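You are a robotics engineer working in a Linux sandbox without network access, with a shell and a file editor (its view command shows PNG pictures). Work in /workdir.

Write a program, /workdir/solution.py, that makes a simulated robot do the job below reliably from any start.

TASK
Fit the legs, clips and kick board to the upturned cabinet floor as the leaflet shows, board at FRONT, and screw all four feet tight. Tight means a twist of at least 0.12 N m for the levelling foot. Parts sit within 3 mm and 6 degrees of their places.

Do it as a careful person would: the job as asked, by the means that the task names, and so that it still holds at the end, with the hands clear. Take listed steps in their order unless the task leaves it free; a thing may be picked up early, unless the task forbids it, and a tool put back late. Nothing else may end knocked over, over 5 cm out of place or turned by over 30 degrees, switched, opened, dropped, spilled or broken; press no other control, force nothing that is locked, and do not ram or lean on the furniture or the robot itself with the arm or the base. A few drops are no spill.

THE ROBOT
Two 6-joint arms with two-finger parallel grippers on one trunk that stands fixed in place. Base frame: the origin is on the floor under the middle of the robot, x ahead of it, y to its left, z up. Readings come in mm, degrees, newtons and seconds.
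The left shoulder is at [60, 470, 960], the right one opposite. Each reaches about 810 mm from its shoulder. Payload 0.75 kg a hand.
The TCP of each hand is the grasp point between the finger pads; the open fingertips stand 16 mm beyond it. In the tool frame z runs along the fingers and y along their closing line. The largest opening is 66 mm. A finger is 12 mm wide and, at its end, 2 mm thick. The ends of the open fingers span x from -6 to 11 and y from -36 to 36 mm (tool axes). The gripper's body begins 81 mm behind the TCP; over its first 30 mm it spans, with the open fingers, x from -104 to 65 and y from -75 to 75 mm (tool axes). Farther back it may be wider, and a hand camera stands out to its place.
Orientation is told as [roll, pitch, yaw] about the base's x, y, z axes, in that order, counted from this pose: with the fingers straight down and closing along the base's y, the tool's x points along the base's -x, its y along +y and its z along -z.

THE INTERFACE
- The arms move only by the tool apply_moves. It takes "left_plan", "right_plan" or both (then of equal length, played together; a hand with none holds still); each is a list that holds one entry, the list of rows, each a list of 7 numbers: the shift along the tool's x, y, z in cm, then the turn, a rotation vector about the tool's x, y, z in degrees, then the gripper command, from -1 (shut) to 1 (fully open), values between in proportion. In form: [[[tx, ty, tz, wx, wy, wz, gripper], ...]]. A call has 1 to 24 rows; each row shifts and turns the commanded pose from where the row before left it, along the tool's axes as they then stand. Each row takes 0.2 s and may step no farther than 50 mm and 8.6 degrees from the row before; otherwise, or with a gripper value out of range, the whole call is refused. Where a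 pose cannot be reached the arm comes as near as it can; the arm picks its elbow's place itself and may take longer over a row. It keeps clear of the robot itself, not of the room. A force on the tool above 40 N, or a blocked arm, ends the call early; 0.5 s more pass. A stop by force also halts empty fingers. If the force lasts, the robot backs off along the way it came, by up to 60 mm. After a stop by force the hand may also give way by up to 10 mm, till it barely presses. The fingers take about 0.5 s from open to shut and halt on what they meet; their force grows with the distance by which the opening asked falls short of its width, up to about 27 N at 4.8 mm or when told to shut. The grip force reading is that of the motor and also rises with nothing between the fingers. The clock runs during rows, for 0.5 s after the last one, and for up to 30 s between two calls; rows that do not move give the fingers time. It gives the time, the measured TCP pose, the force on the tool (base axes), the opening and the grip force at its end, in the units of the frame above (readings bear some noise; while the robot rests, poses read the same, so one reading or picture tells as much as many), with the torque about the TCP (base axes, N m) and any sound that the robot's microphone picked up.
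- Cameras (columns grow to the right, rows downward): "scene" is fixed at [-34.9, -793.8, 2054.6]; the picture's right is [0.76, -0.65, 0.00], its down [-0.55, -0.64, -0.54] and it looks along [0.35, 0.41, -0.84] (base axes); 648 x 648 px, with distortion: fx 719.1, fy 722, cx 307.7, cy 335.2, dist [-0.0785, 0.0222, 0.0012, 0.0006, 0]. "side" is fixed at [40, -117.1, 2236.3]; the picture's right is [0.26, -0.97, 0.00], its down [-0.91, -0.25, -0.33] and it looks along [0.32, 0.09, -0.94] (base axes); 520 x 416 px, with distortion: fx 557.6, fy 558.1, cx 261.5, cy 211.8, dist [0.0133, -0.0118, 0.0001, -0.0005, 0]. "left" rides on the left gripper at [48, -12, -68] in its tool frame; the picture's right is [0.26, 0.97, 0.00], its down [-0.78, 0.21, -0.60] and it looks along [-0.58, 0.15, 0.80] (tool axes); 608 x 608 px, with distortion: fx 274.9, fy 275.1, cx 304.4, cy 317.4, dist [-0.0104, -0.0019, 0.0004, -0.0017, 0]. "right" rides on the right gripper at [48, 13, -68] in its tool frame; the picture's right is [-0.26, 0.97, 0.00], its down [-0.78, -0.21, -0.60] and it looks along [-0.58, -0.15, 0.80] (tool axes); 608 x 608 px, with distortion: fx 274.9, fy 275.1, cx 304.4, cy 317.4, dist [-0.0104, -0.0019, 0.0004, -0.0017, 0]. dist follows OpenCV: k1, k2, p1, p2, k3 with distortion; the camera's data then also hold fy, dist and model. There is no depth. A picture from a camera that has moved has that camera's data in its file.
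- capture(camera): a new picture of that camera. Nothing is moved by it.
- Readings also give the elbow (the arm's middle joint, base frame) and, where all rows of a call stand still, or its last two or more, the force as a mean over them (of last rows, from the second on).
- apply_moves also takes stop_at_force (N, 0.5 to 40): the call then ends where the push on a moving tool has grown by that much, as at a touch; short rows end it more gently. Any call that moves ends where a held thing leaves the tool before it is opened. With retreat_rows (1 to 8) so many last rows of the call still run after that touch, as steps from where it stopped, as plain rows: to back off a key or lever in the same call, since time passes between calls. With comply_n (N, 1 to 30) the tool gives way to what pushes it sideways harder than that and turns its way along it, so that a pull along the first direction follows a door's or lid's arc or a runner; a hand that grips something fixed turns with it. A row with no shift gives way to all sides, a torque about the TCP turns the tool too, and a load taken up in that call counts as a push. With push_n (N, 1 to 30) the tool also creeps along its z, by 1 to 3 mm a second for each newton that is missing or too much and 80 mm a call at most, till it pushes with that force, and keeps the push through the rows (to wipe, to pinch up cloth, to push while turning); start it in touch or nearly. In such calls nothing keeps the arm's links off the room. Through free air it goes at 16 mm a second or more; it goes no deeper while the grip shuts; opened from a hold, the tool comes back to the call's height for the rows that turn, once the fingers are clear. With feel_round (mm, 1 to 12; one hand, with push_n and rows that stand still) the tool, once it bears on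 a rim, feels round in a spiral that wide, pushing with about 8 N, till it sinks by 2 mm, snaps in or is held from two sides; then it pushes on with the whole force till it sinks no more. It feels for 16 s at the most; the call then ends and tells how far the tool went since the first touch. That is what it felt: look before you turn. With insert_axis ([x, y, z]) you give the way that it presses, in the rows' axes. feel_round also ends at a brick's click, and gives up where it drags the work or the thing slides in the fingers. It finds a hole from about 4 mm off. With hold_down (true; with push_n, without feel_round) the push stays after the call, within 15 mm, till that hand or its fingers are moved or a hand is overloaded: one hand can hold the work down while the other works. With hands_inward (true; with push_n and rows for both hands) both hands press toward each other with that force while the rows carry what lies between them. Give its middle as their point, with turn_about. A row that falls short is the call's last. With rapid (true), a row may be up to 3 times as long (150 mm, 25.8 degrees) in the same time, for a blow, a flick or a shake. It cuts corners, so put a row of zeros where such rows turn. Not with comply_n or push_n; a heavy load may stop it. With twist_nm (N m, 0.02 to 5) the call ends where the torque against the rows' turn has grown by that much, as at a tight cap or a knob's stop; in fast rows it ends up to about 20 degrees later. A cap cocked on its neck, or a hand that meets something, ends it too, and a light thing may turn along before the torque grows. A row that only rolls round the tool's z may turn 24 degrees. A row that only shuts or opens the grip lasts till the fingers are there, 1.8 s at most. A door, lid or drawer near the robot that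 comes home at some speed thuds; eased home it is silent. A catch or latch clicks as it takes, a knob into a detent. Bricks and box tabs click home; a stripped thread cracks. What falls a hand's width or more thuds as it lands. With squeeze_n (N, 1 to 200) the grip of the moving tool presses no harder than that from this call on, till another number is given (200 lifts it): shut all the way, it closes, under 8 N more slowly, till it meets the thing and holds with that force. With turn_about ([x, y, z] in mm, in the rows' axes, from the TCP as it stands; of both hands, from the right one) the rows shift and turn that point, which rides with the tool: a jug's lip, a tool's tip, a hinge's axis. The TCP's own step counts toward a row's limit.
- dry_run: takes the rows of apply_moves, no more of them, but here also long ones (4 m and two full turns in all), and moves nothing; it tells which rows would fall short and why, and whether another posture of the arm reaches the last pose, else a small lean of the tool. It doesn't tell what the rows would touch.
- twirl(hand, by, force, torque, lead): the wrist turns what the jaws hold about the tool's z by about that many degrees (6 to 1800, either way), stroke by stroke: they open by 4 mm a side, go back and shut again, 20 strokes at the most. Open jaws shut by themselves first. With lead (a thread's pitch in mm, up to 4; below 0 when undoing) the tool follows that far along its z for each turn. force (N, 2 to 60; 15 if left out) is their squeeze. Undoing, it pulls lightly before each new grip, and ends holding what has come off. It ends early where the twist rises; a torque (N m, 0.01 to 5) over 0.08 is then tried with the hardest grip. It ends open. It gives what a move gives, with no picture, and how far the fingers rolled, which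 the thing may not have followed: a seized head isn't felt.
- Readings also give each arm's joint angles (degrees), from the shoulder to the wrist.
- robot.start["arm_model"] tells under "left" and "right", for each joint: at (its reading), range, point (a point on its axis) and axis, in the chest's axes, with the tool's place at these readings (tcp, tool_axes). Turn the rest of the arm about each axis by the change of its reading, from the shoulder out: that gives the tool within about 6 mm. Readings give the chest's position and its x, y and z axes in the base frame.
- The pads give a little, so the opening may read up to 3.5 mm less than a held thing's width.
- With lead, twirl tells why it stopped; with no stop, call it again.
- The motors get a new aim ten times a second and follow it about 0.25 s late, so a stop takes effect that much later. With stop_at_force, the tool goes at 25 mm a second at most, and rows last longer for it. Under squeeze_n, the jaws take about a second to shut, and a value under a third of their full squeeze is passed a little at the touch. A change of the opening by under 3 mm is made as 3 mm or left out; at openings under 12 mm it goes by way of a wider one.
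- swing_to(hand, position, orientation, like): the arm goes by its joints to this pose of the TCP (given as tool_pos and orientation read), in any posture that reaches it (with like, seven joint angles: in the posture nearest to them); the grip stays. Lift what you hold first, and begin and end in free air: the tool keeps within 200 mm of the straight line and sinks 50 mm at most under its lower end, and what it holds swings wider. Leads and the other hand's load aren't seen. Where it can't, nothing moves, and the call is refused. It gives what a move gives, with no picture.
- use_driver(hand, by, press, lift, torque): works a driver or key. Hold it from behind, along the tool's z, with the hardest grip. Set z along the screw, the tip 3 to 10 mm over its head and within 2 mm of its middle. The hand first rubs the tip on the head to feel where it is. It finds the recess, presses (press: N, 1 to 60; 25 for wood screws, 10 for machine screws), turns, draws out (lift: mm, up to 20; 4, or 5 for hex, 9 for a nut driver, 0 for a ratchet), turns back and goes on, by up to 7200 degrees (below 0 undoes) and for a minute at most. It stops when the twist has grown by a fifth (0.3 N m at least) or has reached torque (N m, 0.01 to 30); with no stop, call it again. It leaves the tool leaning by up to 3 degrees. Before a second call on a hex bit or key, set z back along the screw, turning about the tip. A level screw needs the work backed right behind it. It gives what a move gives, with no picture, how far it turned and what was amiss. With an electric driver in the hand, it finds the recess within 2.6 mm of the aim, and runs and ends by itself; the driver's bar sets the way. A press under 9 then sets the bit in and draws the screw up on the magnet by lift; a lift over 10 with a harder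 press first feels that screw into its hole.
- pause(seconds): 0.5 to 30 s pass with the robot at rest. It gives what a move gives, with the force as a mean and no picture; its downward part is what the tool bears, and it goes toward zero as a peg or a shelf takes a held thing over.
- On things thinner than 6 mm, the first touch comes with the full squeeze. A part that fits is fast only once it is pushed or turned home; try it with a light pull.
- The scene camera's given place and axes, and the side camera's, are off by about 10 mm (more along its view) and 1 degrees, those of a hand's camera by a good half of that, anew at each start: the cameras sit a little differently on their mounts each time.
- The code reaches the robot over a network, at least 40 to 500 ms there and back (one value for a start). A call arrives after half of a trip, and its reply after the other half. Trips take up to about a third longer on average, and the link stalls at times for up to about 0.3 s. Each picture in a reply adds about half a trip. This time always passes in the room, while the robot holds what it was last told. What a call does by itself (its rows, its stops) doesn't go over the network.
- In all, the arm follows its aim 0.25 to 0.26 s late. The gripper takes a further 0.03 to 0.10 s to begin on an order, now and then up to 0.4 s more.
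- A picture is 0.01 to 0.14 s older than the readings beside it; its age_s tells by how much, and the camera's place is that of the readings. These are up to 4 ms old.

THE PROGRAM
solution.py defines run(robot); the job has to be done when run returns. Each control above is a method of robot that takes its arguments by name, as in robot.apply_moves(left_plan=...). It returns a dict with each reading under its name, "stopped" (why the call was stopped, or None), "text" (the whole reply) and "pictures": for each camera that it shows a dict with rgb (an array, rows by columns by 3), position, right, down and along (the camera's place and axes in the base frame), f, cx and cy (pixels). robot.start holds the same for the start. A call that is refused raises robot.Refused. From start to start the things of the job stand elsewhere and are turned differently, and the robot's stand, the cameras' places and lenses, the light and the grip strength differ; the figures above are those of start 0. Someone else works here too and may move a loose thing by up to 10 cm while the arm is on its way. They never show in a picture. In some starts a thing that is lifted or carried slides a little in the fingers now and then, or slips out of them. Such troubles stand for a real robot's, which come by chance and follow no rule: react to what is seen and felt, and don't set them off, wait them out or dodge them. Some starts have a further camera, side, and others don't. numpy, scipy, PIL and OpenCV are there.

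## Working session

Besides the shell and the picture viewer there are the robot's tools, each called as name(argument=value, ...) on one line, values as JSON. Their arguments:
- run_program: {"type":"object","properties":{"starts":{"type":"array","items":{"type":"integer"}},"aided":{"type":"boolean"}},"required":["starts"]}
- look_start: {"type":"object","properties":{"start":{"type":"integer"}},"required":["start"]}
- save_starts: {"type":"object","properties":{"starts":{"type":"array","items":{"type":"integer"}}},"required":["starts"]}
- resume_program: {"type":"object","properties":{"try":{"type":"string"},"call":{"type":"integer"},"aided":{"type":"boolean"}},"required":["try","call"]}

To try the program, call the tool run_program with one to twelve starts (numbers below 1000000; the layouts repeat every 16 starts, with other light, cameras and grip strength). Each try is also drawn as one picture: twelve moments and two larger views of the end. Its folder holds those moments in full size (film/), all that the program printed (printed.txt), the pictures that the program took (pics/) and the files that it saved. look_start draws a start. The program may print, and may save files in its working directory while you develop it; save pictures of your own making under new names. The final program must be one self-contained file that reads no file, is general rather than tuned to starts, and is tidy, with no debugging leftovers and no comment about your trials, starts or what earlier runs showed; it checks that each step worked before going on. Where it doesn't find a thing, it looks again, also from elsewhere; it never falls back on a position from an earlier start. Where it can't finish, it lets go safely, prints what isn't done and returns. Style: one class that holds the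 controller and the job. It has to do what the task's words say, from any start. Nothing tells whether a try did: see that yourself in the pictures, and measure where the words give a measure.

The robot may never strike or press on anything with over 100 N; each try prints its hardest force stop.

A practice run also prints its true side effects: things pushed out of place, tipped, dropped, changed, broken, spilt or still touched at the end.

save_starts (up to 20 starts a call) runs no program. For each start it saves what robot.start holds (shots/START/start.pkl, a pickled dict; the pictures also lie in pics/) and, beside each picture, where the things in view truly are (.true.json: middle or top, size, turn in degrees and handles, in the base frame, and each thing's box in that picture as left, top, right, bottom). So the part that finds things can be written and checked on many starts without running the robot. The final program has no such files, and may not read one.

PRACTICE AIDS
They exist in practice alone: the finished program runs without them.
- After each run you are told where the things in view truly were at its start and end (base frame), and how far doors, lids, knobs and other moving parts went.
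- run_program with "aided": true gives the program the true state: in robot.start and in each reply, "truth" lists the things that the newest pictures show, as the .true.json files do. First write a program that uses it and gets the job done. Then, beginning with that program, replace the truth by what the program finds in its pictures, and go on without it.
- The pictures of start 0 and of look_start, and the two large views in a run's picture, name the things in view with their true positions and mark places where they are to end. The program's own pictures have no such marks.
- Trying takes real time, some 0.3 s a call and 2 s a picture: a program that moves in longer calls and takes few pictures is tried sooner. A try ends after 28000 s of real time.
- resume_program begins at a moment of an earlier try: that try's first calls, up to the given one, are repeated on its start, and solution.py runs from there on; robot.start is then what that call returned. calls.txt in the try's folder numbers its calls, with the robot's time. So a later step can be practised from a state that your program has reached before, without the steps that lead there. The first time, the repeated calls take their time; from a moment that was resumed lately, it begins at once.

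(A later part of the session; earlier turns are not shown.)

run_program(starts=[1001,1002,1003,1004,1005,1006,1007,1008,1009,1010,1011,1012])

```text
start 1001: the program ran to its end; ended at 1925 s after 752 calls; force stops 5, the hardest at 40 N; side effects: none; picture: runs/028_start1001/film.png
truly, at the start (base frame, mm): cabinet floor panel middle [564.0, -10.0, 769.0], turned -82.0 degrees; cabinet leg middle [374.0, -103.0, 793.0], turned -80.0 degrees; cabinet leg middle [370.0, -196.0, 793.0], turned -85.0 degrees; cabinet leg middle [466.0, -225.0, 793.0], turned -97.0 degrees; cabinet leg middle [450.0, -316.0, 793.0], turned -81.0 degrees; kick board clip middle [500.0, 294.0, 757.0], turned -89.0 degrees; kick board clip middle [632.0, 309.0, 757.0], turned -99.0 degrees; oak kick board middle [509.0, 214.0, 804.0], turned 178.0 degrees; levelling foot middle [553.0, -218.0, 768.0], turned -96.0 degrees; levelling foot middle [589.0, -289.0, 768.0], turned -89.0 degrees; levelling foot middle [648.0, -221.0, 768.0], turned -89.0 degrees; levelling foot middle [675.0, -316.0, 768.0], turned -72.0 degrees; board rest middle [509.0, 220.0, 763.0], turned 178.0 degrees
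truly, at the end (base frame, mm): cabinet floor panel middle [564.0, -10.0, 769.0], turned -82.0 degrees; cabinet leg middle [636.0, 106.0, 815.0], turned -82.0 degrees; cabinet leg middle [666.0, -101.0, 815.0], turned -82.0 degrees; cabinet leg middle [521.0, -122.0, 815.0], turned -82.0 degrees; cabinet leg middle [491.0, 85.0, 815.0], turned -82.0 degrees; kick board clip middle [481.0, 83.0, 799.0], turned -81.0 degrees; kick board clip middle [510.0, -124.0, 799.0], turned -81.0 degrees; oak kick board middle [462.0, -26.0, 814.0], turned -82.0 degrees; levelling foot middle [491.0, 85.0, 850.0], turned -108.0 degrees; levelling foot middle [666.0, -101.0, 850.0], turned -110.0 degrees; levelling foot middle [521.0, -122.0, 850.0], turned -81.0 degrees; levelling foot middle [636.0, 106.0, 850.0], turned -72.0 degrees; bearing ring middle [430.0, 425.0, 754.0], turned -90.0 degrees; bearing ring middle [430.0, 510.0, 754.0], turned -90.0 degrees; faucet cartridge middle [518.0, 510.0, 782.0], turned -90.0 degrees; cartridge nut middle [520.0, 425.0, 759.0], turned -90.0 degrees
All parts are in place and all feet are tight.

start 1002: the program ran to its end; ended at 1895 s after 759 calls; force stops 0; side effects: none; picture: runs/028_start1002/film.png
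truly, at the start (base frame, mm): cabinet floor panel middle [538.0, 47.0, 769.0], turned -87.0 degrees; cabinet leg middle [372.0, -175.0, 793.0], turned -85.0 degrees; cabinet leg middle [420.0, -250.0, 793.0], turned -95.0 degrees; cabinet leg middle [435.0, -176.0, 793.0], turned -89.0 degrees; cabinet leg middle [513.0, -153.0, 793.0], turned -84.0 degrees; kick board clip middle [388.0, 358.0, 757.0], turned -82.0 degrees; kick board clip middle [514.0, 345.0, 757.0], turned -77.0 degrees; oak kick board middle [497.0, 251.0, 804.0], turned -179.0 degrees; levelling foot middle [580.0, -149.0, 768.0], turned -86.0 degrees; levelling foot middle [584.0, -264.0, 768.0], turned -102.0 degrees; levelling foot middle [710.0, -157.0, 768.0], turned -83.0 degrees; levelling foot middle [663.0, -235.0, 768.0], turned -96.0 degrees; board rest middle [497.0, 257.0, 763.0], turned -179.0 degrees
truly, at the end (base frame, mm): cabinet floor panel middle [536.0, 46.0, 769.0], turned -87.0 degrees; cabinet leg middle [619.0, 155.0, 815.0], turned 2.0 degrees; cabinet leg middle [629.0, -55.0, 815.0], turned -87.0 degrees; cabinet leg middle [473.0, 148.0, 815.0], turned 3.0 degrees; cabinet leg middle [483.0, -62.0, 815.0], turned -88.0 degrees; kick board clip middle [461.0, 147.0, 799.0], turned -87.0 degrees; kick board clip middle [472.0, -63.0, 799.0], turned -88.0 degrees; oak kick board middle [433.0, 41.0, 814.0], turned -87.0 degrees; levelling foot middle [473.0, 148.0, 850.0], turned -112.0 degrees; levelling foot middle [619.0, 155.0, 850.0], turned -122.0 degrees; levelling foot middle [483.0, -62.0, 850.0], turned -84.0 degrees; levelling foot middle [629.0, -55.0, 850.0], turned -104.0 degrees; bearing ring middle [430.0, 475.0, 754.0], turned -90.0 degrees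; bearing ring middle [430.0, 560.0, 754.0], turned -90.0 degrees; cartridge nut middle [520.0, 475.0, 759.0], turned -90.0 degrees; faucet cartridge middle [518.0, 560.0, 782.0], turned -90.0 degrees
Setback with the front board: the front board does not sit right.
All parts are in place and all feet are tight.

start 1003: the program ran to its end; ended at 1752 s after 699 calls; force stops 0; side effects: none; picture: runs/028_start1003/film.png
truly, at the start (base frame, mm): cabinet floor panel middle [520.0, -9.0, 769.0], turned -87.0 degrees; cabinet leg middle [407.0, -223.0, 793.0], turned -86.0 degrees; cabinet leg middle [417.0, -328.0, 793.0], turned -92.0 degrees; cabinet leg middle [479.0, -208.0, 793.0], turned -94.0 degrees; cabinet leg middle [508.0, -304.0, 793.0], turned -107.0 degrees; kick board clip middle [419.0, 286.0, 757.0], turned -97.0 degrees; kick board clip middle [560.0, 321.0, 757.0], turned -59.0 degrees; oak kick board middle [565.0, 208.0, 804.0], turned -174.0 degrees; levelling foot middle [574.0, -209.0, 768.0], turned -88.0 degrees; levelling foot middle [578.0, -320.0, 768.0], turned -89.0 degrees; levelling foot middle [695.0, -208.0, 768.0], turned -83.0 degrees; levelling foot middle [722.0, -295.0, 768.0], turned -61.0 degrees; board rest middle [564.0, 215.0, 763.0], turned -174.0 degrees
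truly, at the end (base frame, mm): cabinet floor panel middle [518.0, -10.0, 769.0], turned -87.0 degrees; cabinet leg middle [600.0, 99.0, 815.0], turned 3.0 degrees; cabinet leg middle [454.0, 92.0, 815.0], turned -87.0 degrees; cabinet leg middle [611.0, -110.0, 815.0], turned -88.0 degrees; cabinet leg middle [465.0, -118.0, 815.0], turned -87.0 degrees; kick board clip middle [443.0, 91.0, 799.0], turned -85.0 degrees; kick board clip middle [453.0, -119.0, 799.0], turned -84.0 degrees; oak kick board middle [413.0, -17.0, 814.0], turned -88.0 degrees; levelling foot middle [611.0, -110.0, 850.0], turned -88.0 degrees; levelling foot middle [600.0, 99.0, 850.0], turned -109.0 degrees; levelling foot middle [465.0, -118.0, 850.0], turned -100.0 degrees; levelling foot middle [454.0, 92.0, 850.0], turned -38.0 degrees; bearing ring middle [430.0, 425.0, 754.0], turned -90.0 degrees; bearing ring middle [430.0, 510.0, 754.0], turned -90.0 degrees; faucet cartridge middle [518.0, 510.0, 782.0], turned -90.0 degrees; cartridge nut middle [520.0, 425.0, 759.0], turned -90.0 degrees
All parts are in place and all feet are tight.

start 1004: the program ran to its end; ended at 1846 s after 712 calls; force stops 3, the hardest at 40 N; side effects: none; picture: runs/028_start1004/film.png
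truly, at the start (base frame, mm): cabinet floor panel middle [537.0, -12.0, 769.0], turned -96.0 degrees; cabinet leg middle [393.0, -227.0, 793.0], turned -88.0 degrees; cabinet leg middle [410.0, -300.0, 793.0], turned -107.0 degrees; cabinet leg middle [507.0, -220.0, 793.0], turned -93.0 degrees; cabinet leg middle [488.0, -299.0, 793.0], turned -106.0 degrees; kick board clip middle [444.0, 298.0, 757.0], turned -76.0 degrees; kick board clip middle [629.0, 334.0, 757.0], turned -118.0 degrees; oak kick board middle [528.0, 196.0, 804.0], turned 177.0 degrees; levelling foot middle [597.0, -223.0, 768.0], turned -89.0 degrees; levelling foot middle [593.0, -322.0, 768.0], turned -92.0 degrees; levelling foot middle [671.0, -217.0, 768.0], turned -85.0 degrees; levelling foot middle [668.0, -313.0, 768.0], turned -111.0 degrees; board rest middle [528.0, 203.0, 763.0], turned 177.0 degrees
truly, at the end (base frame, mm): cabinet floor panel middle [536.0, -13.0, 769.0], turned -97.0 degrees; cabinet leg middle [635.0, 81.0, 815.0], turned -7.0 degrees; cabinet leg middle [611.0, -128.0, 815.0], turned -97.0 degrees; cabinet leg middle [466.0, -111.0, 815.0], turned -96.0 degrees; cabinet leg middle [490.0, 98.0, 815.0], turned -97.0 degrees; kick board clip middle [479.0, 100.0, 799.0], turned -97.0 degrees; kick board clip middle [455.0, -109.0, 799.0], turned -97.0 degrees; oak kick board middle [433.0, 0.0, 814.0], turned -97.0 degrees; levelling foot middle [490.0, 98.0, 850.0], turned -95.0 degrees; levelling foot middle [635.0, 81.0, 850.0], turned -103.0 degrees; levelling foot middle [466.0, -111.0, 850.0], turned -102.0 degrees; levelling foot middle [611.0, -128.0, 850.0], turned -98.0 degrees; bearing ring middle [430.0, 425.0, 754.0], turned -90.0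 degrees; bearing ring middle [430.0, 510.0, 754.0], turned -90.0 degrees; faucet cartridge middle [518.0, 510.0, 782.0], turned -90.0 degrees; cartridge nut middle [520.0, 425.0, 759.0], turned -90.0 degrees
All parts are in place and all feet are tight.

start 1005: the program ran to its end; ended at 1979 s after 794 calls; force stops 0; side effects: none; picture: runs/028_start1005/film.png
truly, at the start (base frame, mm): cabinet floor panel middle [514.0, -11.0, 769.0], turned -93.0 degrees; cabinet leg middle [414.0, -215.0, 793.0], turned -61.0 degrees; cabinet leg middle [415.0, -318.0, 793.0], turned -85.0 degrees; cabinet leg middle [511.0, -211.0, 793.0], turned -85.0 degrees; cabinet leg middle [499.0, -329.0, 793.0], turned -85.0 degrees; kick board clip middle [449.0, 323.0, 757.0], turned -68.0 degrees; kick board clip middle [605.0, 306.0, 757.0], turned -107.0 degrees; oak kick board middle [571.0, 218.0, 804.0], turned -178.0 degrees; levelling foot middle [582.0, -219.0, 768.0], turned -92.0 degrees; levelling foot middle [587.0, -295.0, 768.0], turned -99.0 degrees; levelling foot middle [669.0, -221.0, 768.0], turned -89.0 degrees; levelling foot middle [744.0, -282.0, 768.0], turned -70.0 degrees; board rest middle [571.0, 224.0, 763.0], turned -178.0 degrees; bearing ring middle [430.0, 425.0, 754.0], turned -90.0 degrees
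truly, at the end (base frame, mm): cabinet floor panel middle [513.0, -12.0, 769.0], turned -93.0 degrees; cabinet leg middle [606.0, 89.0, 815.0], turned -3.0 degrees; cabinet leg middle [460.0, 96.0, 815.0], turned -93.0 degrees; cabinet leg middle [596.0, -121.0, 815.0], turned -93.0 degrees; cabinet leg middle [450.0, -114.0, 815.0], turned -2.0 degrees; kick board clip middle [449.0, 97.0, 799.0], turned -95.0 degrees; kick board clip middle [438.0, -113.0, 799.0], turned -92.0 degrees; oak kick board middle [409.0, -6.0, 814.0], turned -93.0 degrees; levelling foot middle [596.0, -121.0, 850.0], turned -85.0 degrees; levelling foot middle [606.0, 89.0, 850.0], turned -90.0 degrees; levelling foot middle [460.0, 96.0, 850.0], turned -93.0 degrees; levelling foot middle [450.0, -114.0, 850.0], turned -71.0 degrees; bearing ring middle [430.0, 425.0, 754.0], turned -90.0 degrees; bearing ring middle [430.0, 510.0, 754.0], turned -90.0 degrees; faucet cartridge middle [518.0, 510.0, 782.0], turned -90.0 degrees; cartridge nut middle [520.0, 425.0, 759.0], turned -90.0 degrees
Setback with the front right clip: a clip is not where it was.
Setback with the front left clip: the front left clip does not sit right.
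Setback with the front board: the front board does not sit right.
All parts are in place and all feet are tight.

start 1006: the program ran to its end; ended at 3003 s after 1067 calls; force stops 1, the hardest at 40 N; side effects: none; picture: runs/028_start1006/film.png
truly, at the start (base frame, mm): cabinet floor panel middle [591.0, -64.0, 769.0], turned -86.0 degrees; cabinet leg middle [445.0, -265.0, 793.0], turned -84.0 degrees; cabinet leg middle [426.0, -331.0, 793.0], turned -99.0 degrees; cabinet leg middle [550.0, -268.0, 793.0], turned -89.0 degrees; cabinet leg middle [503.0, -340.0, 793.0], turned -108.0 degrees; kick board clip middle [488.0, 273.0, 757.0], turned -78.0 degrees; kick board clip middle [590.0, 287.0, 757.0], turned -87.0 degrees; oak kick board middle [572.0, 153.0, 804.0], turned 167.0 degrees; levelling foot middle [639.0, -276.0, 768.0], turned -99.0 degrees; levelling foot middle [637.0, -375.0, 768.0], turned -90.0 degrees; levelling foot middle [734.0, -265.0, 768.0], turned -80.0 degrees; levelling foot middle [726.0, -347.0, 768.0], turned -73.0 degrees; board rest middle [574.0, 159.0, 763.0], turned 167.0 degrees; bearing ring middle [480.0, 375.0, 754.0], turned -90.0 degrees; cartridge nut middle [570.0, 375.0, 759.0], turned -90.0 degrees; bearing ring middle [480.0, 460.0, 754.0], turned -90.0 degrees
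truly, at the end (base frame, mm): cabinet floor panel middle [591.0, -64.0, 769.0], turned -86.0 degrees; cabinet leg middle [686.0, -162.0, 815.0], turned -86.0 degrees; cabinet leg middle [671.0, 47.0, 815.0], turned -86.0 degrees; cabinet leg middle [540.0, -172.0, 815.0], turned -85.0 degrees; cabinet leg middle [526.0, 37.0, 815.0], turned -86.0 degrees; kick board clip middle [529.0, -173.0, 799.0], turned -87.0 degrees; kick board clip middle [515.0, 36.0, 799.0], turned -86.0 degrees; oak kick board middle [488.0, -70.0, 814.0], turned -86.0 degrees; levelling foot middle [686.0, -162.0, 850.0], turned -108.0 degrees; levelling foot middle [671.0, 47.0, 850.0], turned -108.0 degrees; levelling foot middle [540.0, -172.0, 850.0], turned -86.0 degrees; levelling foot middle [526.0, 37.0, 850.0], turned -61.0 degrees; bearing ring middle [480.0, 460.0, 754.0], turned -90.0 degrees; bearing ring middle [480.0, 375.0, 754.0], turned -90.0 degrees; faucet cartridge middle [568.0, 460.0, 782.0], turned -90.0 degrees; cartridge nut middle [570.0, 375.0, 759.0], turned -90.0 degrees
Setback with the front right clip: a clip is not where it was.
Setback with the front board: the front board does not sit right.
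Setback with the front board: the front board does not sit right.
Setback with the front board: the front board does not sit right.
Setback with the front board: the front board does not sit right.
Setback with the front board: the front board does not sit right.
All parts are in place and all feet are tight.

start 1007: the program ran to its end; ended at 1832 s after 767 calls; force stops 1, the hardest at 40 N; side effects: none; picture: runs/028_start1007/film.png
truly, at the start (base frame, mm): cabinet floor panel middle [494.0, -3.0, 769.0], turned -84.0 degrees; cabinet leg middle [377.0, -204.0, 793.0], turned -96.0 degrees; cabinet leg middle [420.0, -282.0, 793.0], turned -125.0 degrees; cabinet leg middle [507.0, -210.0, 793.0], turned -85.0 degrees; cabinet leg middle [501.0, -299.0, 793.0], turned -110.0 degrees; kick board clip middle [427.0, 314.0, 757.0], turned -96.0 degrees; kick board clip middle [554.0, 322.0, 757.0], turned -108.0 degrees; oak kick board middle [502.0, 206.0, 804.0], turned 175.0 degrees; levelling foot middle [591.0, -228.0, 768.0], turned -82.0 degrees; levelling foot middle [586.0, -303.0, 768.0], turned -91.0 degrees; levelling foot middle [674.0, -229.0, 768.0], turned -89.0 degrees; levelling foot middle [754.0, -303.0, 768.0], turned -81.0 degrees; board rest middle [503.0, 212.0, 763.0], turned 175.0 degrees
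truly, at the end (base frame, mm): cabinet floor panel middle [493.0, -3.0, 769.0], turned -84.0 degrees; cabinet leg middle [446.0, -113.0, 815.0], turned -84.0 degrees; cabinet leg middle [569.0, 111.0, 815.0], turned -84.0 degrees; cabinet leg middle [424.0, 96.0, 815.0], turned -84.0 degrees; cabinet leg middle [592.0, -98.0, 815.0], turned -85.0 degrees; kick board clip middle [413.0, 94.0, 799.0], turned -83.0 degrees; kick board clip middle [435.0, -115.0, 799.0], turned -83.0 degrees; oak kick board middle [390.0, -14.0, 814.0], turned -84.0 degrees; levelling foot middle [592.0, -98.0, 850.0], turned -65.0 degrees; levelling foot middle [569.0, 111.0, 850.0], turned -82.0 degrees; levelling foot middle [424.0, 96.0, 850.0], turned -72.0 degrees; levelling foot middle [446.0, -113.0, 850.0], turned -74.0 degrees; bearing ring middle [430.0, 425.0, 754.0], turned -90.0 degrees; bearing ring middle [430.0, 510.0, 754.0], turned -90.0 degrees; faucet cartridge middle [518.0, 510.0, 782.0], turned -90.0 degrees; cartridge nut middle [520.0, 425.0, 759.0], turned -90.0 degrees
All parts are in place and all feet are tight.

start 1008: the program ran to its end; ended at 2151 s after 739 calls; force stops 0; side effects: none; picture: runs/028_start1008/film.png
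truly, at the start (base frame, mm): cabinet floor panel middle [559.0, -24.0, 769.0], turned -92.0 degrees; cabinet leg middle [375.0, -182.0, 793.0], turned -89.0 degrees; cabinet leg middle [414.0, -253.0, 793.0], turned -71.0 degrees; cabinet leg middle [506.0, -218.0, 793.0], turned -86.0 degrees; cabinet leg middle [500.0, -291.0, 793.0], turned -103.0 degrees; kick board clip middle [498.0, 341.0, 757.0], turned -118.0 degrees; kick board clip middle [617.0, 315.0, 757.0], turned -62.0 degrees; oak kick board middle [499.0, 194.0, 804.0], turned 165.0 degrees; levelling foot middle [588.0, -225.0, 768.0], turned -110.0 degrees; levelling foot middle [593.0, -304.0, 768.0], turned -95.0 degrees; levelling foot middle [694.0, -227.0, 768.0], turned -84.0 degrees; levelling foot middle [702.0, -318.0, 768.0], turned -82.0 degrees; board rest middle [501.0, 201.0, 763.0], turned 165.0 degrees; bearing ring middle [430.0, 425.0, 754.0], turned -90.0 degrees; cartridge nut middle [520.0, 425.0, 759.0], turned -90.0 degrees
truly, at the end (base frame, mm): cabinet floor panel middle [559.0, -24.0, 769.0], turned -92.0 degrees; cabinet leg middle [650.0, 78.0, 815.0], turned -2.0 degrees; cabinet leg middle [643.0, -132.0, 815.0], turned -92.0 degrees; cabinet leg middle [497.0, -127.0, 815.0], turned -91.0 degrees; cabinet leg middle [504.0, 83.0, 815.0], turned -92.0 degrees; kick board clip middle [486.0, -127.0, 799.0], turned -90.0 degrees; kick board clip middle [493.0, 83.0, 799.0], turned -90.0 degrees; oak kick board middle [455.0, -21.0, 814.0], turned -92.0 degrees; levelling foot middle [504.0, 83.0, 850.0], turned -112.0 degrees; levelling foot middle [650.0, 78.0, 850.0], turned -127.0 degrees; levelling foot middle [497.0, -127.0, 850.0], turned -88.0 degrees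; levelling foot middle [643.0, -132.0, 850.0], turned -65.0 degrees; bearing ring middle [430.0, 425.0, 754.0], turned -90.0 degrees; bearing ring middle [430.0, 510.0, 754.0], turned -90.0 degrees; faucet cartridge middle [518.0, 510.0, 782.0], turned -90.0 degrees; cartridge nut middle [520.0, 425.0, 759.0], turned -90.0 degrees
All parts are in place and all feet are tight.

start 1009: the program ran to its end; ended at 2479 s after 932 calls; force stops 0; side effects: none; picture: runs/028_start1009/film.png
truly, at the start (base frame, mm): cabinet floor panel middle [577.0, 83.0, 769.0], turned -91.0 degrees; cabinet leg middle [384.0, -78.0, 793.0], turned -64.0 degrees; cabinet leg middle [376.0, -183.0, 793.0], turned -107.0 degrees; cabinet leg middle [491.0, -125.0, 793.0], turned -78.0 degrees; cabinet leg middle [478.0, -217.0, 793.0], turned -98.0 degrees; kick board clip middle [427.0, 428.0, 757.0], turned -63.0 degrees; kick board clip middle [619.0, 372.0, 757.0], turned -78.0 degrees; oak kick board middle [520.0, 282.0, 804.0], turned -179.0 degrees; levelling foot middle [590.0, -122.0, 768.0], turned -86.0 degrees; levelling foot middle [575.0, -215.0, 768.0], turned -91.0 degrees; levelling foot middle [674.0, -110.0, 768.0], turned -85.0 degrees; levelling foot middle [685.0, -197.0, 768.0], turned -91.0 degrees; board rest middle [520.0, 289.0, 763.0], turned -179.0 degrees
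truly, at the end (base frame, mm): cabinet floor panel middle [577.0, 82.0, 769.0], turned -91.0 degrees; cabinet leg middle [667.0, 186.0, 815.0], turned -1.0 degrees; cabinet leg middle [663.0, -24.0, 815.0], turned 179.0 degrees; cabinet leg middle [519.0, 188.0, 815.0], turned -1.0 degrees; cabinet leg middle [516.0, -23.0, 817.0], turned -91.0 degrees; kick board clip middle [508.0, 188.0, 800.0], turned -89.0 degrees; kick board clip middle [505.0, -23.0, 810.0], turned -89.0 degrees; oak kick board middle [463.0, 81.0, 816.0], turned -89.0 degrees; levelling foot middle [663.0, -24.0, 850.0], turned -108.0 degrees; levelling foot middle [667.0, 186.0, 850.0], turned -85.0 degrees; levelling foot middle [515.0, -24.0, 852.0], turned -106.0 degrees; levelling foot middle [518.0, 188.0, 851.0], turned -92.0 degrees; bearing ring middle [430.0, 525.0, 754.0], turned -90.0 degrees; bearing ring middle [430.0, 610.0, 754.0], turned -90.0 degrees; cartridge nut middle [520.0, 525.0, 759.0], turned -90.0 degrees; faucet cartridge middle [518.0, 610.0, 782.0], turned -90.0 degrees
Setback with the rear left foot: a foot is not where it was.
Setback with the rear left foot: a foot is not between the fingers.
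Setback with the rear left foot: a foot is not where it was.
Setback with the front board: no board can be brought to its place.
Setback with the front board: no board can be brought to its place.
Setback with the front board: no board can be brought to its place.
Setback with the front board: no board can be brought to its place.
Setback with the front board: no board can be brought to its place.
Setback with the front board: no board can be brought to its place.
Setback with the front board: no board can be brought to its place.
Setback with the front board: no board can be brought to its place.
Gave up: too many setbacks with the front board.
Not done: front board.

start 1010: the program ran to its end; ended at 1816 s after 715 calls; force stops 0; side effects: none; picture: runs/028_start1010/film.png
truly, at the start (base frame, mm): cabinet floor panel middle [537.0, -7.0, 769.0], turned -95.0 degrees; cabinet leg middle [406.0, -221.0, 793.0], turned -78.0 degrees; cabinet leg middle [425.0, -313.0, 793.0], turned -106.0 degrees; cabinet leg middle [488.0, -209.0, 793.0], turned -80.0 degrees; cabinet leg middle [497.0, -289.0, 793.0], turned -104.0 degrees; kick board clip middle [484.0, 350.0, 757.0], turned -115.0 degrees; kick board clip middle [585.0, 308.0, 757.0], turned -94.0 degrees; oak kick board middle [526.0, 220.0, 804.0], turned 180.0 degrees; levelling foot middle [566.0, -221.0, 768.0], turned -87.0 degrees; levelling foot middle [587.0, -298.0, 768.0], turned -98.0 degrees; levelling foot middle [642.0, -215.0, 768.0], turned -65.0 degrees; levelling foot middle [671.0, -296.0, 768.0], turned -85.0 degrees; board rest middle [526.0, 227.0, 763.0], turned 180.0 degrees; bearing ring middle [430.0, 425.0, 754.0], turned -90.0 degrees; cartridge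 nut middle [520.0, 425.0, 759.0], turned -90.0 degrees
truly, at the end (base frame, mm): cabinet floor panel middle [535.0, -8.0, 769.0], turned -95.0 degrees; cabinet leg middle [632.0, 89.0, 815.0], turned -6.0 degrees; cabinet leg middle [613.0, -121.0, 815.0], turned -95.0 degrees; cabinet leg middle [468.0, -108.0, 815.0], turned -5.0 degrees; cabinet leg middle [487.0, 102.0, 815.0], turned -95.0 degrees; kick board clip middle [456.0, -107.0, 799.0], turned -92.0 degrees; kick board clip middle [475.0, 102.0, 799.0], turned -92.0 degrees; oak kick board middle [430.0, 0.0, 814.0], turned -95.0 degrees; levelling foot middle [613.0, -121.0, 850.0], turned -71.0 degrees; levelling foot middle [632.0, 89.0, 850.0], turned -109.0 degrees; levelling foot middle [487.0, 102.0, 850.0], turned -59.0 degrees; levelling foot middle [468.0, -108.0, 850.0], turned -118.0 degrees; bearing ring middle [430.0, 425.0, 754.0], turned -90.0 degrees; bearing ring middle [430.0, 510.0, 754.0], turned -90.0 degrees; faucet cartridge middle [518.0, 510.0, 782.0], turned -90.0 degrees; cartridge nut middle [520.0, 425.0, 759.0], turned -90.0 degrees
Setback with the rear left foot: a foot is not where it was.
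All parts are in place and all feet are tight.

start 1011: the program ran to its end; ended at 2237 s after 876 calls; force stops 0; side effects: none; picture: runs/028_start1011/film.png
truly, at the start (base frame, mm): cabinet floor panel middle [567.0, 49.0, 769.0], turned -88.0 degrees; cabinet leg middle [386.0, -143.0, 793.0], turned -56.0 degrees; cabinet leg middle [381.0, -237.0, 793.0], turned -82.0 degrees; cabinet leg middle [465.0, -161.0, 793.0], turned -108.0 degrees; cabinet leg middle [476.0, -265.0, 793.0], turned -87.0 degrees; kick board clip middle [472.0, 397.0, 757.0], turned -65.0 degrees; kick board clip middle [602.0, 375.0, 757.0], turned -91.0 degrees; oak kick board middle [494.0, 253.0, 804.0], turned -173.0 degrees; levelling foot middle [560.0, -162.0, 768.0], turned -75.0 degrees; levelling foot middle [566.0, -266.0, 768.0], turned -81.0 degrees; levelling foot middle [656.0, -176.0, 768.0], turned -92.0 degrees; levelling foot middle [700.0, -262.0, 768.0], turned -77.0 degrees; board rest middle [493.0, 260.0, 763.0], turned -173.0 degrees; bearing ring middle [430.0, 475.0, 754.0], turned -90.0 degrees
truly, at the end (base frame, mm): cabinet floor panel middle [561.0, 47.0, 769.0], turned -88.0 degrees; cabinet leg middle [644.0, 156.0, 815.0], turned 2.0 degrees; cabinet leg middle [653.0, -54.0, 815.0], turned 2.0 degrees; cabinet leg middle [498.0, 149.0, 815.0], turned 2.0 degrees; cabinet leg middle [507.0, -60.0, 815.0], turned -87.0 degrees; kick board clip middle [487.0, 148.0, 799.0], turned -85.0 degrees; kick board clip middle [496.0, -61.0, 799.0], turned -86.0 degrees; oak kick board middle [458.0, 42.0, 814.0], turned -88.0 degrees; levelling foot middle [653.0, -54.0, 850.0], turned -94.0 degrees; levelling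 foot middle [644.0, 156.0, 850.0], turned -56.0 degrees; levelling foot middle [498.0, 149.0, 850.0], turned -121.0 degrees; levelling foot middle [507.0, -60.0, 850.0], turned -66.0 degrees; bearing ring middle [430.0, 475.0, 754.0], turned -90.0 degrees; bearing ring middle [430.0, 560.0, 754.0], turned -90.0 degrees; cartridge nut middle [520.0, 475.0, 759.0], turned -90.0 degrees; faucet cartridge middle [518.0, 560.0, 782.0], turned -90.0 degrees
All parts are in place and all feet are tight.

start 1012: the program ran to its end; ended at 2064 s after 749 calls; force stops 0; side effects: none; picture: runs/028_start1012/film.png
truly, at the start (base frame, mm): cabinet floor panel middle [524.0, -3.0, 769.0], turned -89.0 degrees; cabinet leg middle [420.0, -214.0, 793.0], turned -92.0 degrees; cabinet leg middle [416.0, -300.0, 793.0], turned -87.0 degrees; cabinet leg middle [511.0, -216.0, 793.0], turned -95.0 degrees; cabinet leg middle [505.0, -293.0, 793.0], turned -88.0 degrees; kick board clip middle [409.0, 321.0, 757.0], turned -89.0 degrees; kick board clip middle [612.0, 326.0, 757.0], turned -95.0 degrees; oak kick board middle [529.0, 199.0, 804.0], turned 179.0 degrees; levelling foot middle [581.0, -219.0, 768.0], turned -82.0 degrees; levelling foot middle [580.0, -309.0, 768.0], turned -82.0 degrees; levelling foot middle [747.0, -203.0, 768.0], turned -81.0 degrees; levelling foot middle [690.0, -294.0, 768.0], turned -113.0 degrees; board rest middle [529.0, 206.0, 763.0], turned 179.0 degrees; bearing ring middle [430.0, 425.0, 754.0], turned -90.0 degrees; cartridge nut middle [520.0, 425.0, 759.0], turned -90.0 degrees
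truly, at the end (base frame, mm): cabinet floor panel middle [523.0, -2.0, 769.0], turned -88.0 degrees; cabinet leg middle [608.0, 105.0, 815.0], turned 2.0 degrees; cabinet leg middle [613.0, -105.0, 815.0], turned -89.0 degrees; cabinet leg middle [467.0, -109.0, 815.0], turned -88.0 degrees; cabinet leg middle [462.0, 101.0, 815.0], turned -89.0 degrees; kick board clip middle [456.0, -109.0, 799.0], turned -86.0 degrees; kick board clip middle [450.0, 101.0, 799.0], turned -87.0 degrees; oak kick board middle [418.0, -6.0, 814.0], turned -88.0 degrees; levelling foot middle [462.0, 101.0, 850.0], turned -81.0 degrees; levelling foot middle [608.0, 105.0, 850.0], turned -70.0 degrees; levelling foot middle [467.0, -109.0, 850.0], turned -100.0 degrees; levelling foot middle [613.0, -105.0, 850.0], turned -101.0 degrees; bearing ring middle [430.0, 425.0, 754.0], turned -90.0 degrees; bearing ring middle [430.0, 510.0, 754.0], turned -90.0 degrees; faucet cartridge middle [518.0, 510.0, 782.0], turned -90.0 degrees; cartridge nut middle [520.0, 425.0, 759.0], turned -90.0 degrees
All parts are in place and all feet are tight.
```

```bash
cd /workdir; cp solution.py solution_028.py; rm -rf src_bak_028; cp -r src src_bak_028; cat dev/measure.py; cat > /tmp/m028.txt <<'E'
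1001|564 -10 -82|636 106 -82 666 -101 -82 521 -122 -82 491 85 -82|481 83 -81 510 -124 -81|462 -26 -82
1002|536 46 -87|619 155 2 629 -55 -87 473 148 3 483 -62 -88|461 147 -87 472 -63 -88|433 41 -87
1003|518 -10 -87|600 99 3 454 92 -87 611 -110 -88 465 -118 -87|443 91 -85 453 -119 -84|413 -17 -88
1004|536 -13 -97|635 81 -7 611 -128 -97 466 -111 -96 490 98 -97|479 100 -97 455 -109 -97|433 0 -97
1005|513 -12 -93|606 89 -3 460 96 -93 596 -121 -93 450 -114 -2|449 97 -95 438 -113 -92|409 -6 -93
1006|591 -64 -86|686 -162 -86 671 47 -86 540 -172 -85 526 37 -86|529 -173 -87 515 36 -86|488 -70 -86
1007|493 -3 -84|446 -113 -84 569 111 -84 424 96 -84 592 -98 -85|413 94 -83 435 -115 -83|390 -14 -84
1008|559 -24 -92|650 78 -2 643 -132 -92 497 -127 -91 504 83 -92|486 -127 -90 493 83 -90|455 -21 -92
1009|577 82 -91|667 186 -1 663 -24 179 519 188 -1 516 -23 -91|508 188 -89 505 -23 -89|463 81 -89
1010|535 -8 -95|632 89 -6 613 -121 -95 468 -108 -5 487 102 -95|456 -107 -92 475 102 -92|430 0 -95
1011|561 47 -88|644 156 2 653 -54 2 498 149 2 507 -60 -87|487 148 -85 496 -61 -86|458 42 -88
1012|523 -2 -88|608 105 2 613 -105 -89 467 -109 -88 462 101 -89|456 -109 -86 450 101 -87|418 -6 -88
E
python3 dev/measure.py /tmp/m028.txt; ls runs/028_start1009 runs/028_start1009/film; ls runs/028_start1009/pics | wc -l; head -30 runs/028_start1009/calls.txt
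```

```text
"""measure.py FILE: lines 'start | panel x y yaw | legs x y yaw *4 | clips x y yaw *2 | board x y yaw' -> offsets from the places"""
import sys, numpy as np
S=np.array([(-58,105),(-58,-105),(88,105),(88,-105)],float)
R=lambda a: np.array([[np.cos(np.radians(a)),-np.sin(np.radians(a))],[np.sin(np.radians(a)),np.cos(np.radians(a))]])
w=lambda a,p:(a+p/2)%p-p/2
for line in open(sys.argv[1]):
    n,p,l,c,b=[np.array(x.split(),float) for x in line.split('|')]
    l=l.reshape(4,3); c=c.reshape(2,3); o,yaw=p[:2],p[2]+90
    own=np.array([S[np.argmin(np.linalg.norm(S-(q[:2]-o)@R(yaw),axis=1))] for q in l]); assert len({tuple(x) for x in own})==4
    A=np.vstack([own,(0,0)]); B=np.vstack([l[:,:2],o]); a0,b0=A-A.mean(0),B-B.mean(0)
    yaw=np.clip(np.degrees(np.arctan2((a0[:,0]*b0[:,1]-a0[:,1]*b0[:,0]).sum(),(a0*b0).sum())),yaw-.5,yaw+.5); o=B.mean(0)-R(yaw)@A.mean(0)
    loc=lambda q:(q[:2]-o)@R(yaw)
    legs=max(np.linalg.norm(loc(q)-s) for q,s in zip(l,own)); la=max(abs(w(q[2]+90-yaw,90)) for q in l)
    cl=[(np.linalg.norm(loc(q)-(-69.75,105*np.sign(loc(q)[1]))),w(q[2]+90-yaw,360)) for q in c]
    bo=loc(b)-(-104,0)
    print(int(n[0]),f'legs {legs:.1f} mm {la:.1f} deg; clips',' '.join(f'{d:.1f} mm {a:+.1f} deg' for d,a in cl),f'; board {bo.round(1)} = {np.linalg.norm(bo):.1f} mm {w(b[2]+90-yaw,360):+.1f} deg')
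1001 legs 0.5 mm 0.2 deg; clips 1.6 mm +0.8 deg 0.3 mm +0.8 deg ; board [ 1.1 -1.1] = 1.5 mm -0.2 deg
1002 legs 0.2 mm 0.7 deg; clips 0.5 mm +0.3 deg 0.9 mm -0.7 deg ; board [0.9 0.1] = 0.9 mm +0.3 deg
1003 legs 0.4 mm 1.0 deg; clips 0.5 mm +2.0 deg 0.6 mm +3.0 deg ; board [-0.8 -1.5] = 1.7 mm -1.0 deg
1004 legs 0.4 mm 0.6 deg; clips 1.1 mm -0.4 deg 0.8 mm -0.4 deg ; board [0.5 1.3] = 1.4 mm -0.4 deg
1005 legs 0.2 mm 0.7 deg; clips 0.9 mm -2.3 deg 0.5 mm +0.7 deg ; board [-0.2  0.9] = 0.9 mm -0.3 deg
1006 legs 0.4 mm 1.0 deg; clips 0.5 mm -1.0 deg 1.1 mm +0.0 deg ; board [1.  0.7] = 1.2 mm +0.0 deg
1007 legs 0.6 mm 1.1 deg; clips 0.7 mm +0.9 deg 0.7 mm +0.9 deg ; board [ 0.5 -0.4] = 0.6 mm -0.1 deg
1008 legs 0.2 mm 0.9 deg; clips 0.8 mm +1.9 deg 0.6 mm +1.9 deg ; board [ 0.4 -0.5] = 0.6 mm -0.1 deg
1009 legs 1.2 mm 0.2 deg; clips 0.2 mm +1.8 deg 1.0 mm +1.8 deg ; board [-9.4 -2.6] = 9.7 mm +1.8 deg
1010 legs 0.5 mm 0.8 deg; clips 0.6 mm +3.2 deg 0.7 mm +3.2 deg ; board [-1.4 -1.4] = 1.9 mm +0.2 deg
1011 legs 0.5 mm 0.5 deg; clips 1.1 mm +2.5 deg 0.5 mm +1.5 deg ; board [ 1.3 -0.6] = 1.4 mm -0.5 deg
1012 legs 0.4 mm 0.5 deg; clips 0.4 mm +2.5 deg 0.2 mm +1.5 deg ; board [-0.7 -0.9] = 1.2 mm +0.5 deg
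runs/028_start1009:
calls.txt
film
film.png
pics
printed.txt
solution.py

runs/028_start1009/film:
00_0s.png
01_82s.png
02_148s.png
03_217s.png
04_349s.png
05_541s.png
06_873s.png
07_1141s.png
08_1408s.png
09_1644s.png
10_2025s.png
11_2479s.png
420
1 0.9 s swing_to
2 1.7 s swing_to
3 2.9 s apply_moves
4 3.0 s capture
5 5.8 s apply_moves
6 7.8 s apply_moves
7 7.9 s capture
8 10.0 s apply_moves
9 10.1 s capture
10 11.9 s apply_moves
11 12.0 s capture
12 14.1 s apply_moves
13 14.2 s capture
14 29.1 s apply_moves
15 29.2 s capture
16 32.9 s apply_moves
17 35.9 s apply_moves
18 36.0 s capture
19 38.0 s apply_moves
20 38.1 s capture
21 40.0 s apply_moves
22 40.1 s capture
23 42.4 s apply_moves
24 42.4 s capture
25 65.0 s apply_moves
26 69.4 s apply_moves
27 69.5 s capture
28 76.2 s apply_moves
29 78.2 s apply_moves
30 79.8 s apply_moves
```

View /workdir/runs/028_start1009/film.png

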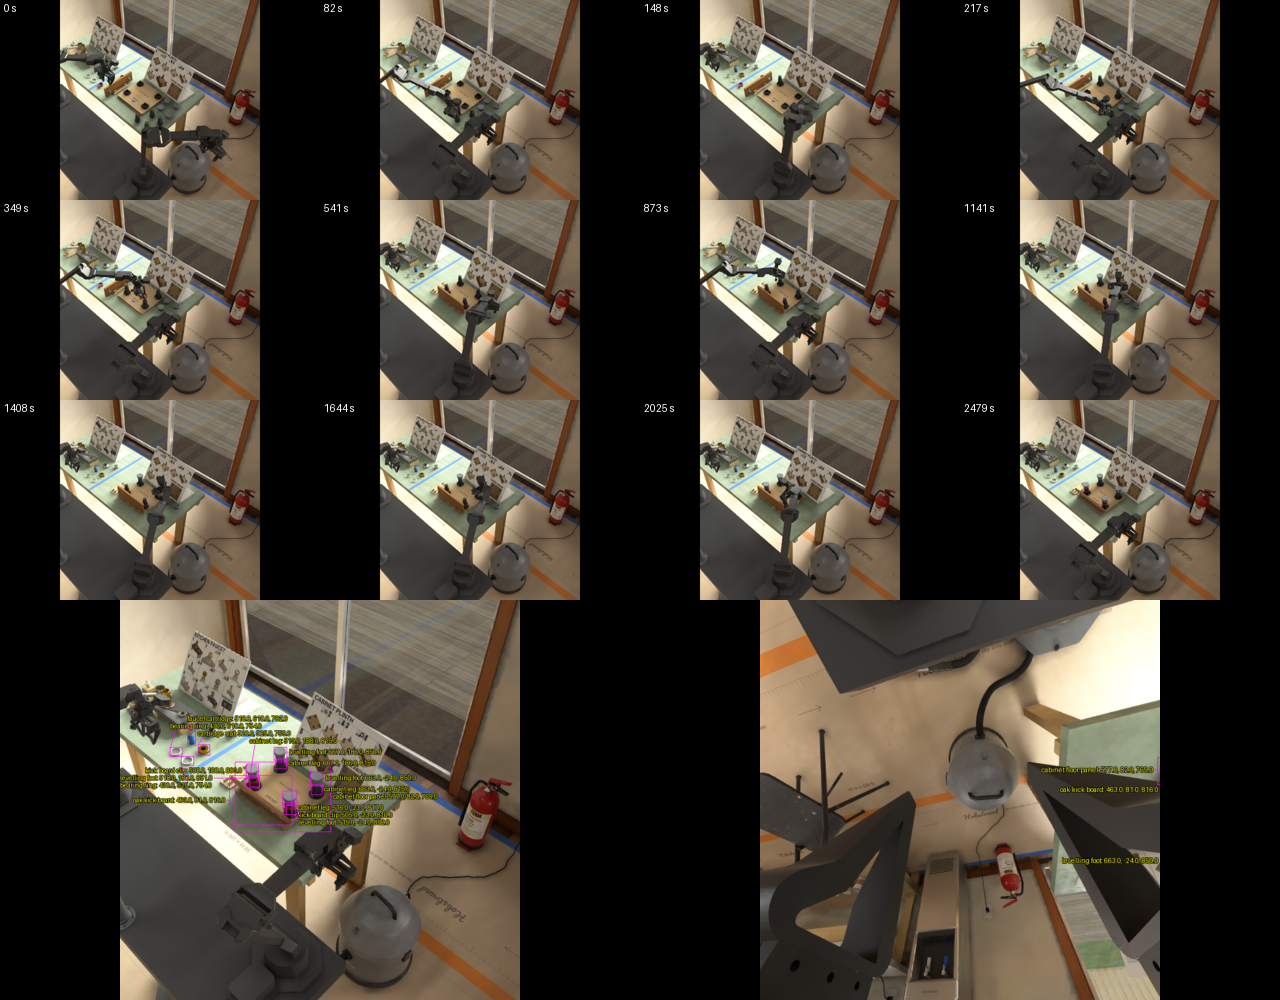

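```bash
cd /workdir; cat mont.py; ls runs/028_start1009/pics | grep png | tr '\n' ' ' | cut -c1-4000; grep -c . runs/028_start1009/calls.txt; grep -v -E '(apply_moves|capture|swing_to)$' runs/028_start1009/calls.txt | cut -c1-200 | tail -20
```

```text
import cv2,numpy as np,sys
def gam(im,g=0.6): return (255*(im/255.)**g).astype(np.uint8)
def mont(ims,cols,path,scale=1):
    h=max(i.shape[0] for i in ims); w=max(i.shape[1] for i in ims)
    ims=[cv2.copyMakeBorder(i,0,h-i.shape[0],0,w-i.shape[1],0) for i in ims]
    while len(ims)%cols: ims.append(np.zeros_like(ims[0]))
    m=np.vstack([np.hstack(ims[i:i+cols]) for i in range(0,len(ims),cols)])
    if scale!=1: m=cv2.resize(m,None,fx=scale,fy=scale,interpolation=cv2.INTER_CUBIC if scale>1 else cv2.INTER_AREA)
    cv2.imwrite(path,m)
def plot(x,y,c=None,title='',W=260,H=220,line=False):
    x=np.asarray(x,float);y=np.asarray(y,float)
    im=np.full((H,W,3),255,np.uint8); x0,x1,y0,y1=np.nanmin(x),np.nanmax(x),np.nanmin(y),np.nanmax(y)
    X=lambda v:int(40+(v-x0)/(x1-x0+1e-9)*(W-50)); Y=lambda v:int(H-20-(v-y0)/(y1-y0+1e-9)*(H-42))
    if x0<0<x1: cv2.line(im,(X(0),20),(X(0),H-20),(200,200,200))
    if y0<0<y1: cv2.line(im,(40,Y(0)),(W-10,Y(0)),(200,200,200))
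    cols=[(200,0,0),(0,0,220),(0,150,0),(0,150,200),(150,0,150),(0,0,0)]
    for i in range(len(x)):
        if np.isfinite(x[i]+y[i]):
            cv2.circle(im,(X(x[i]),Y(y[i])),2,cols[int(c[i])%6 if c is not None else 0],-1)
            if line and i: cv2.line(im,(X(x[i-1]),Y(y[i-1])),(X(x[i]),Y(y[i])),(150,150,150))
    T=lambda s,p:cv2.putText(im,s,p,0,0.38,(0,0,0),1,cv2.LINE_AA)
    T(title,(40,12));T(f'{x0:.3g}',(35,H-5));T(f'{x1:.3g}',(W-40,H-5));T(f'{y0:.3g}',(0,H-20));T(f'{y1:.3g}',(0,28))
    return im
if __name__=='__main__':
    d=sys.argv[1]; cols=int(sys.argv[2]); sc=float(sys.argv[3])
    import glob
    ims=[]
    for n in sys.argv[4:]:
        f=glob.glob(f'{d}/pics/{n}*.png')[0]
        im=gam(cv2.imread(f)); cv2.putText(im,n,(5,20),0,0.6,(0,255,255),2); ims.append(im)
    mont(ims,cols,'v/a.png',sc)
000_left.png 000_right.png 000_scene.png 000_side.png 004_left.png 008_left.png 010_left.png 013_left.png 015_left.png 018_right.png 022_right.png 024_right.png 026_right.png 029_right.png 033_left.png 041_left.png 051_left.png 054_left.png 056_left.png 058_left.png 072_left.png 077_right.png 083_right.png 089_right.png 093_right.png 095_right.png 097_right.png 104_right.png 108_left.png 113_left.png 120_left.png 122_left.png 125_left.png 127_left.png 134_left.png 138_right.png 143_right.png 148_right.png 150_right.png 152_right.png 155_right.png 168_right.png 172_left.png 175_left.png 182_left.png 186_left.png 188_left.png 194_left.png 204_left.png 208_left.png 211_left.png 217_left.png 220_left.png 222_left.png 227_left.png 241_left.png 243_left.png 247_left.png 251_left.png 253_left.png 255_left.png 257_left.png 262_left.png 278_right.png 281_left.png 285_right.png 288_right.png 296_right.png 298_right.png 300_right.png 308_right.png 311_left.png 316_left.png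 319_right.png 322_right.png 326_right.png 330_right.png 333_right.png 337_right.png 339_right.png 341_right.png 344_right.png 346_right.png 348_right.png 351_right.png 353_right.png 356_left.png 360_left.png 365_left.png 369_left.png 371_left.png 381_left.png 383_left.png 385_left.png 394_left.png 399_left.png 404_left.png 413_left.png 417_left.png 423_left.png 427_left.png 432_left.png 436_left.png 443_left.png 448_left.png 453_left.png 459_left.png 465_left.png 469_right.png 473_right.png 480_right.png 482_right.png 484_right.png 496_right.png 498_right.png 501_right.png 507_right.png 513_right.png 518_right.png 524_right.png 530_right.png 538_right.png 544_right.png 548_right.png 552_right.png 558_right.png 562_right.png 566_right.png 570_right.png 577_right.png 582_right.png 587_right.png 591_right.png 597_right.png 602_right.png 606_right.png 613_right.png 618_right.png 624_right.png 629_right.png 633_right.png 640_right.png 646_right.png 650_right.png 656_right.png 661_right.png 670_right.png 674_right.png 677_right.png 681_right.png 684_right.png 686_right.png 692_right.png 696_left.png 702_left.png 707_left.png 709_left.png 711_left.png 720_left.png 722_left.png 725_left.png 733_left.png 738_left.png 744_left.png 750_left.png 755_left.png 760_left.png 766_left.png 773_left.png 780_left.png 787_left.png 791_right.png 795_right.png 801_right.png 803_right.png 805_right.png 816_right.png 818_right.png 823_right.png 831_right.png 836_right.png 840_right.png 844_right.png 851_right.png 858_right.png 864_right.png 870_right.png 876_right.png 880_right.png 885_right.png 890_right.png 897_right.png 904_right.png 909_right.png 915_right.png 921_right.png 926_right.png 933_right.png 940_right.png 945_right.png 952_right.png 957_right.png 962_right.png 965_right.png 968_left.png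 972_left.png 974_left.png 976_left.png 978_left.png 980_left.png 
932
```

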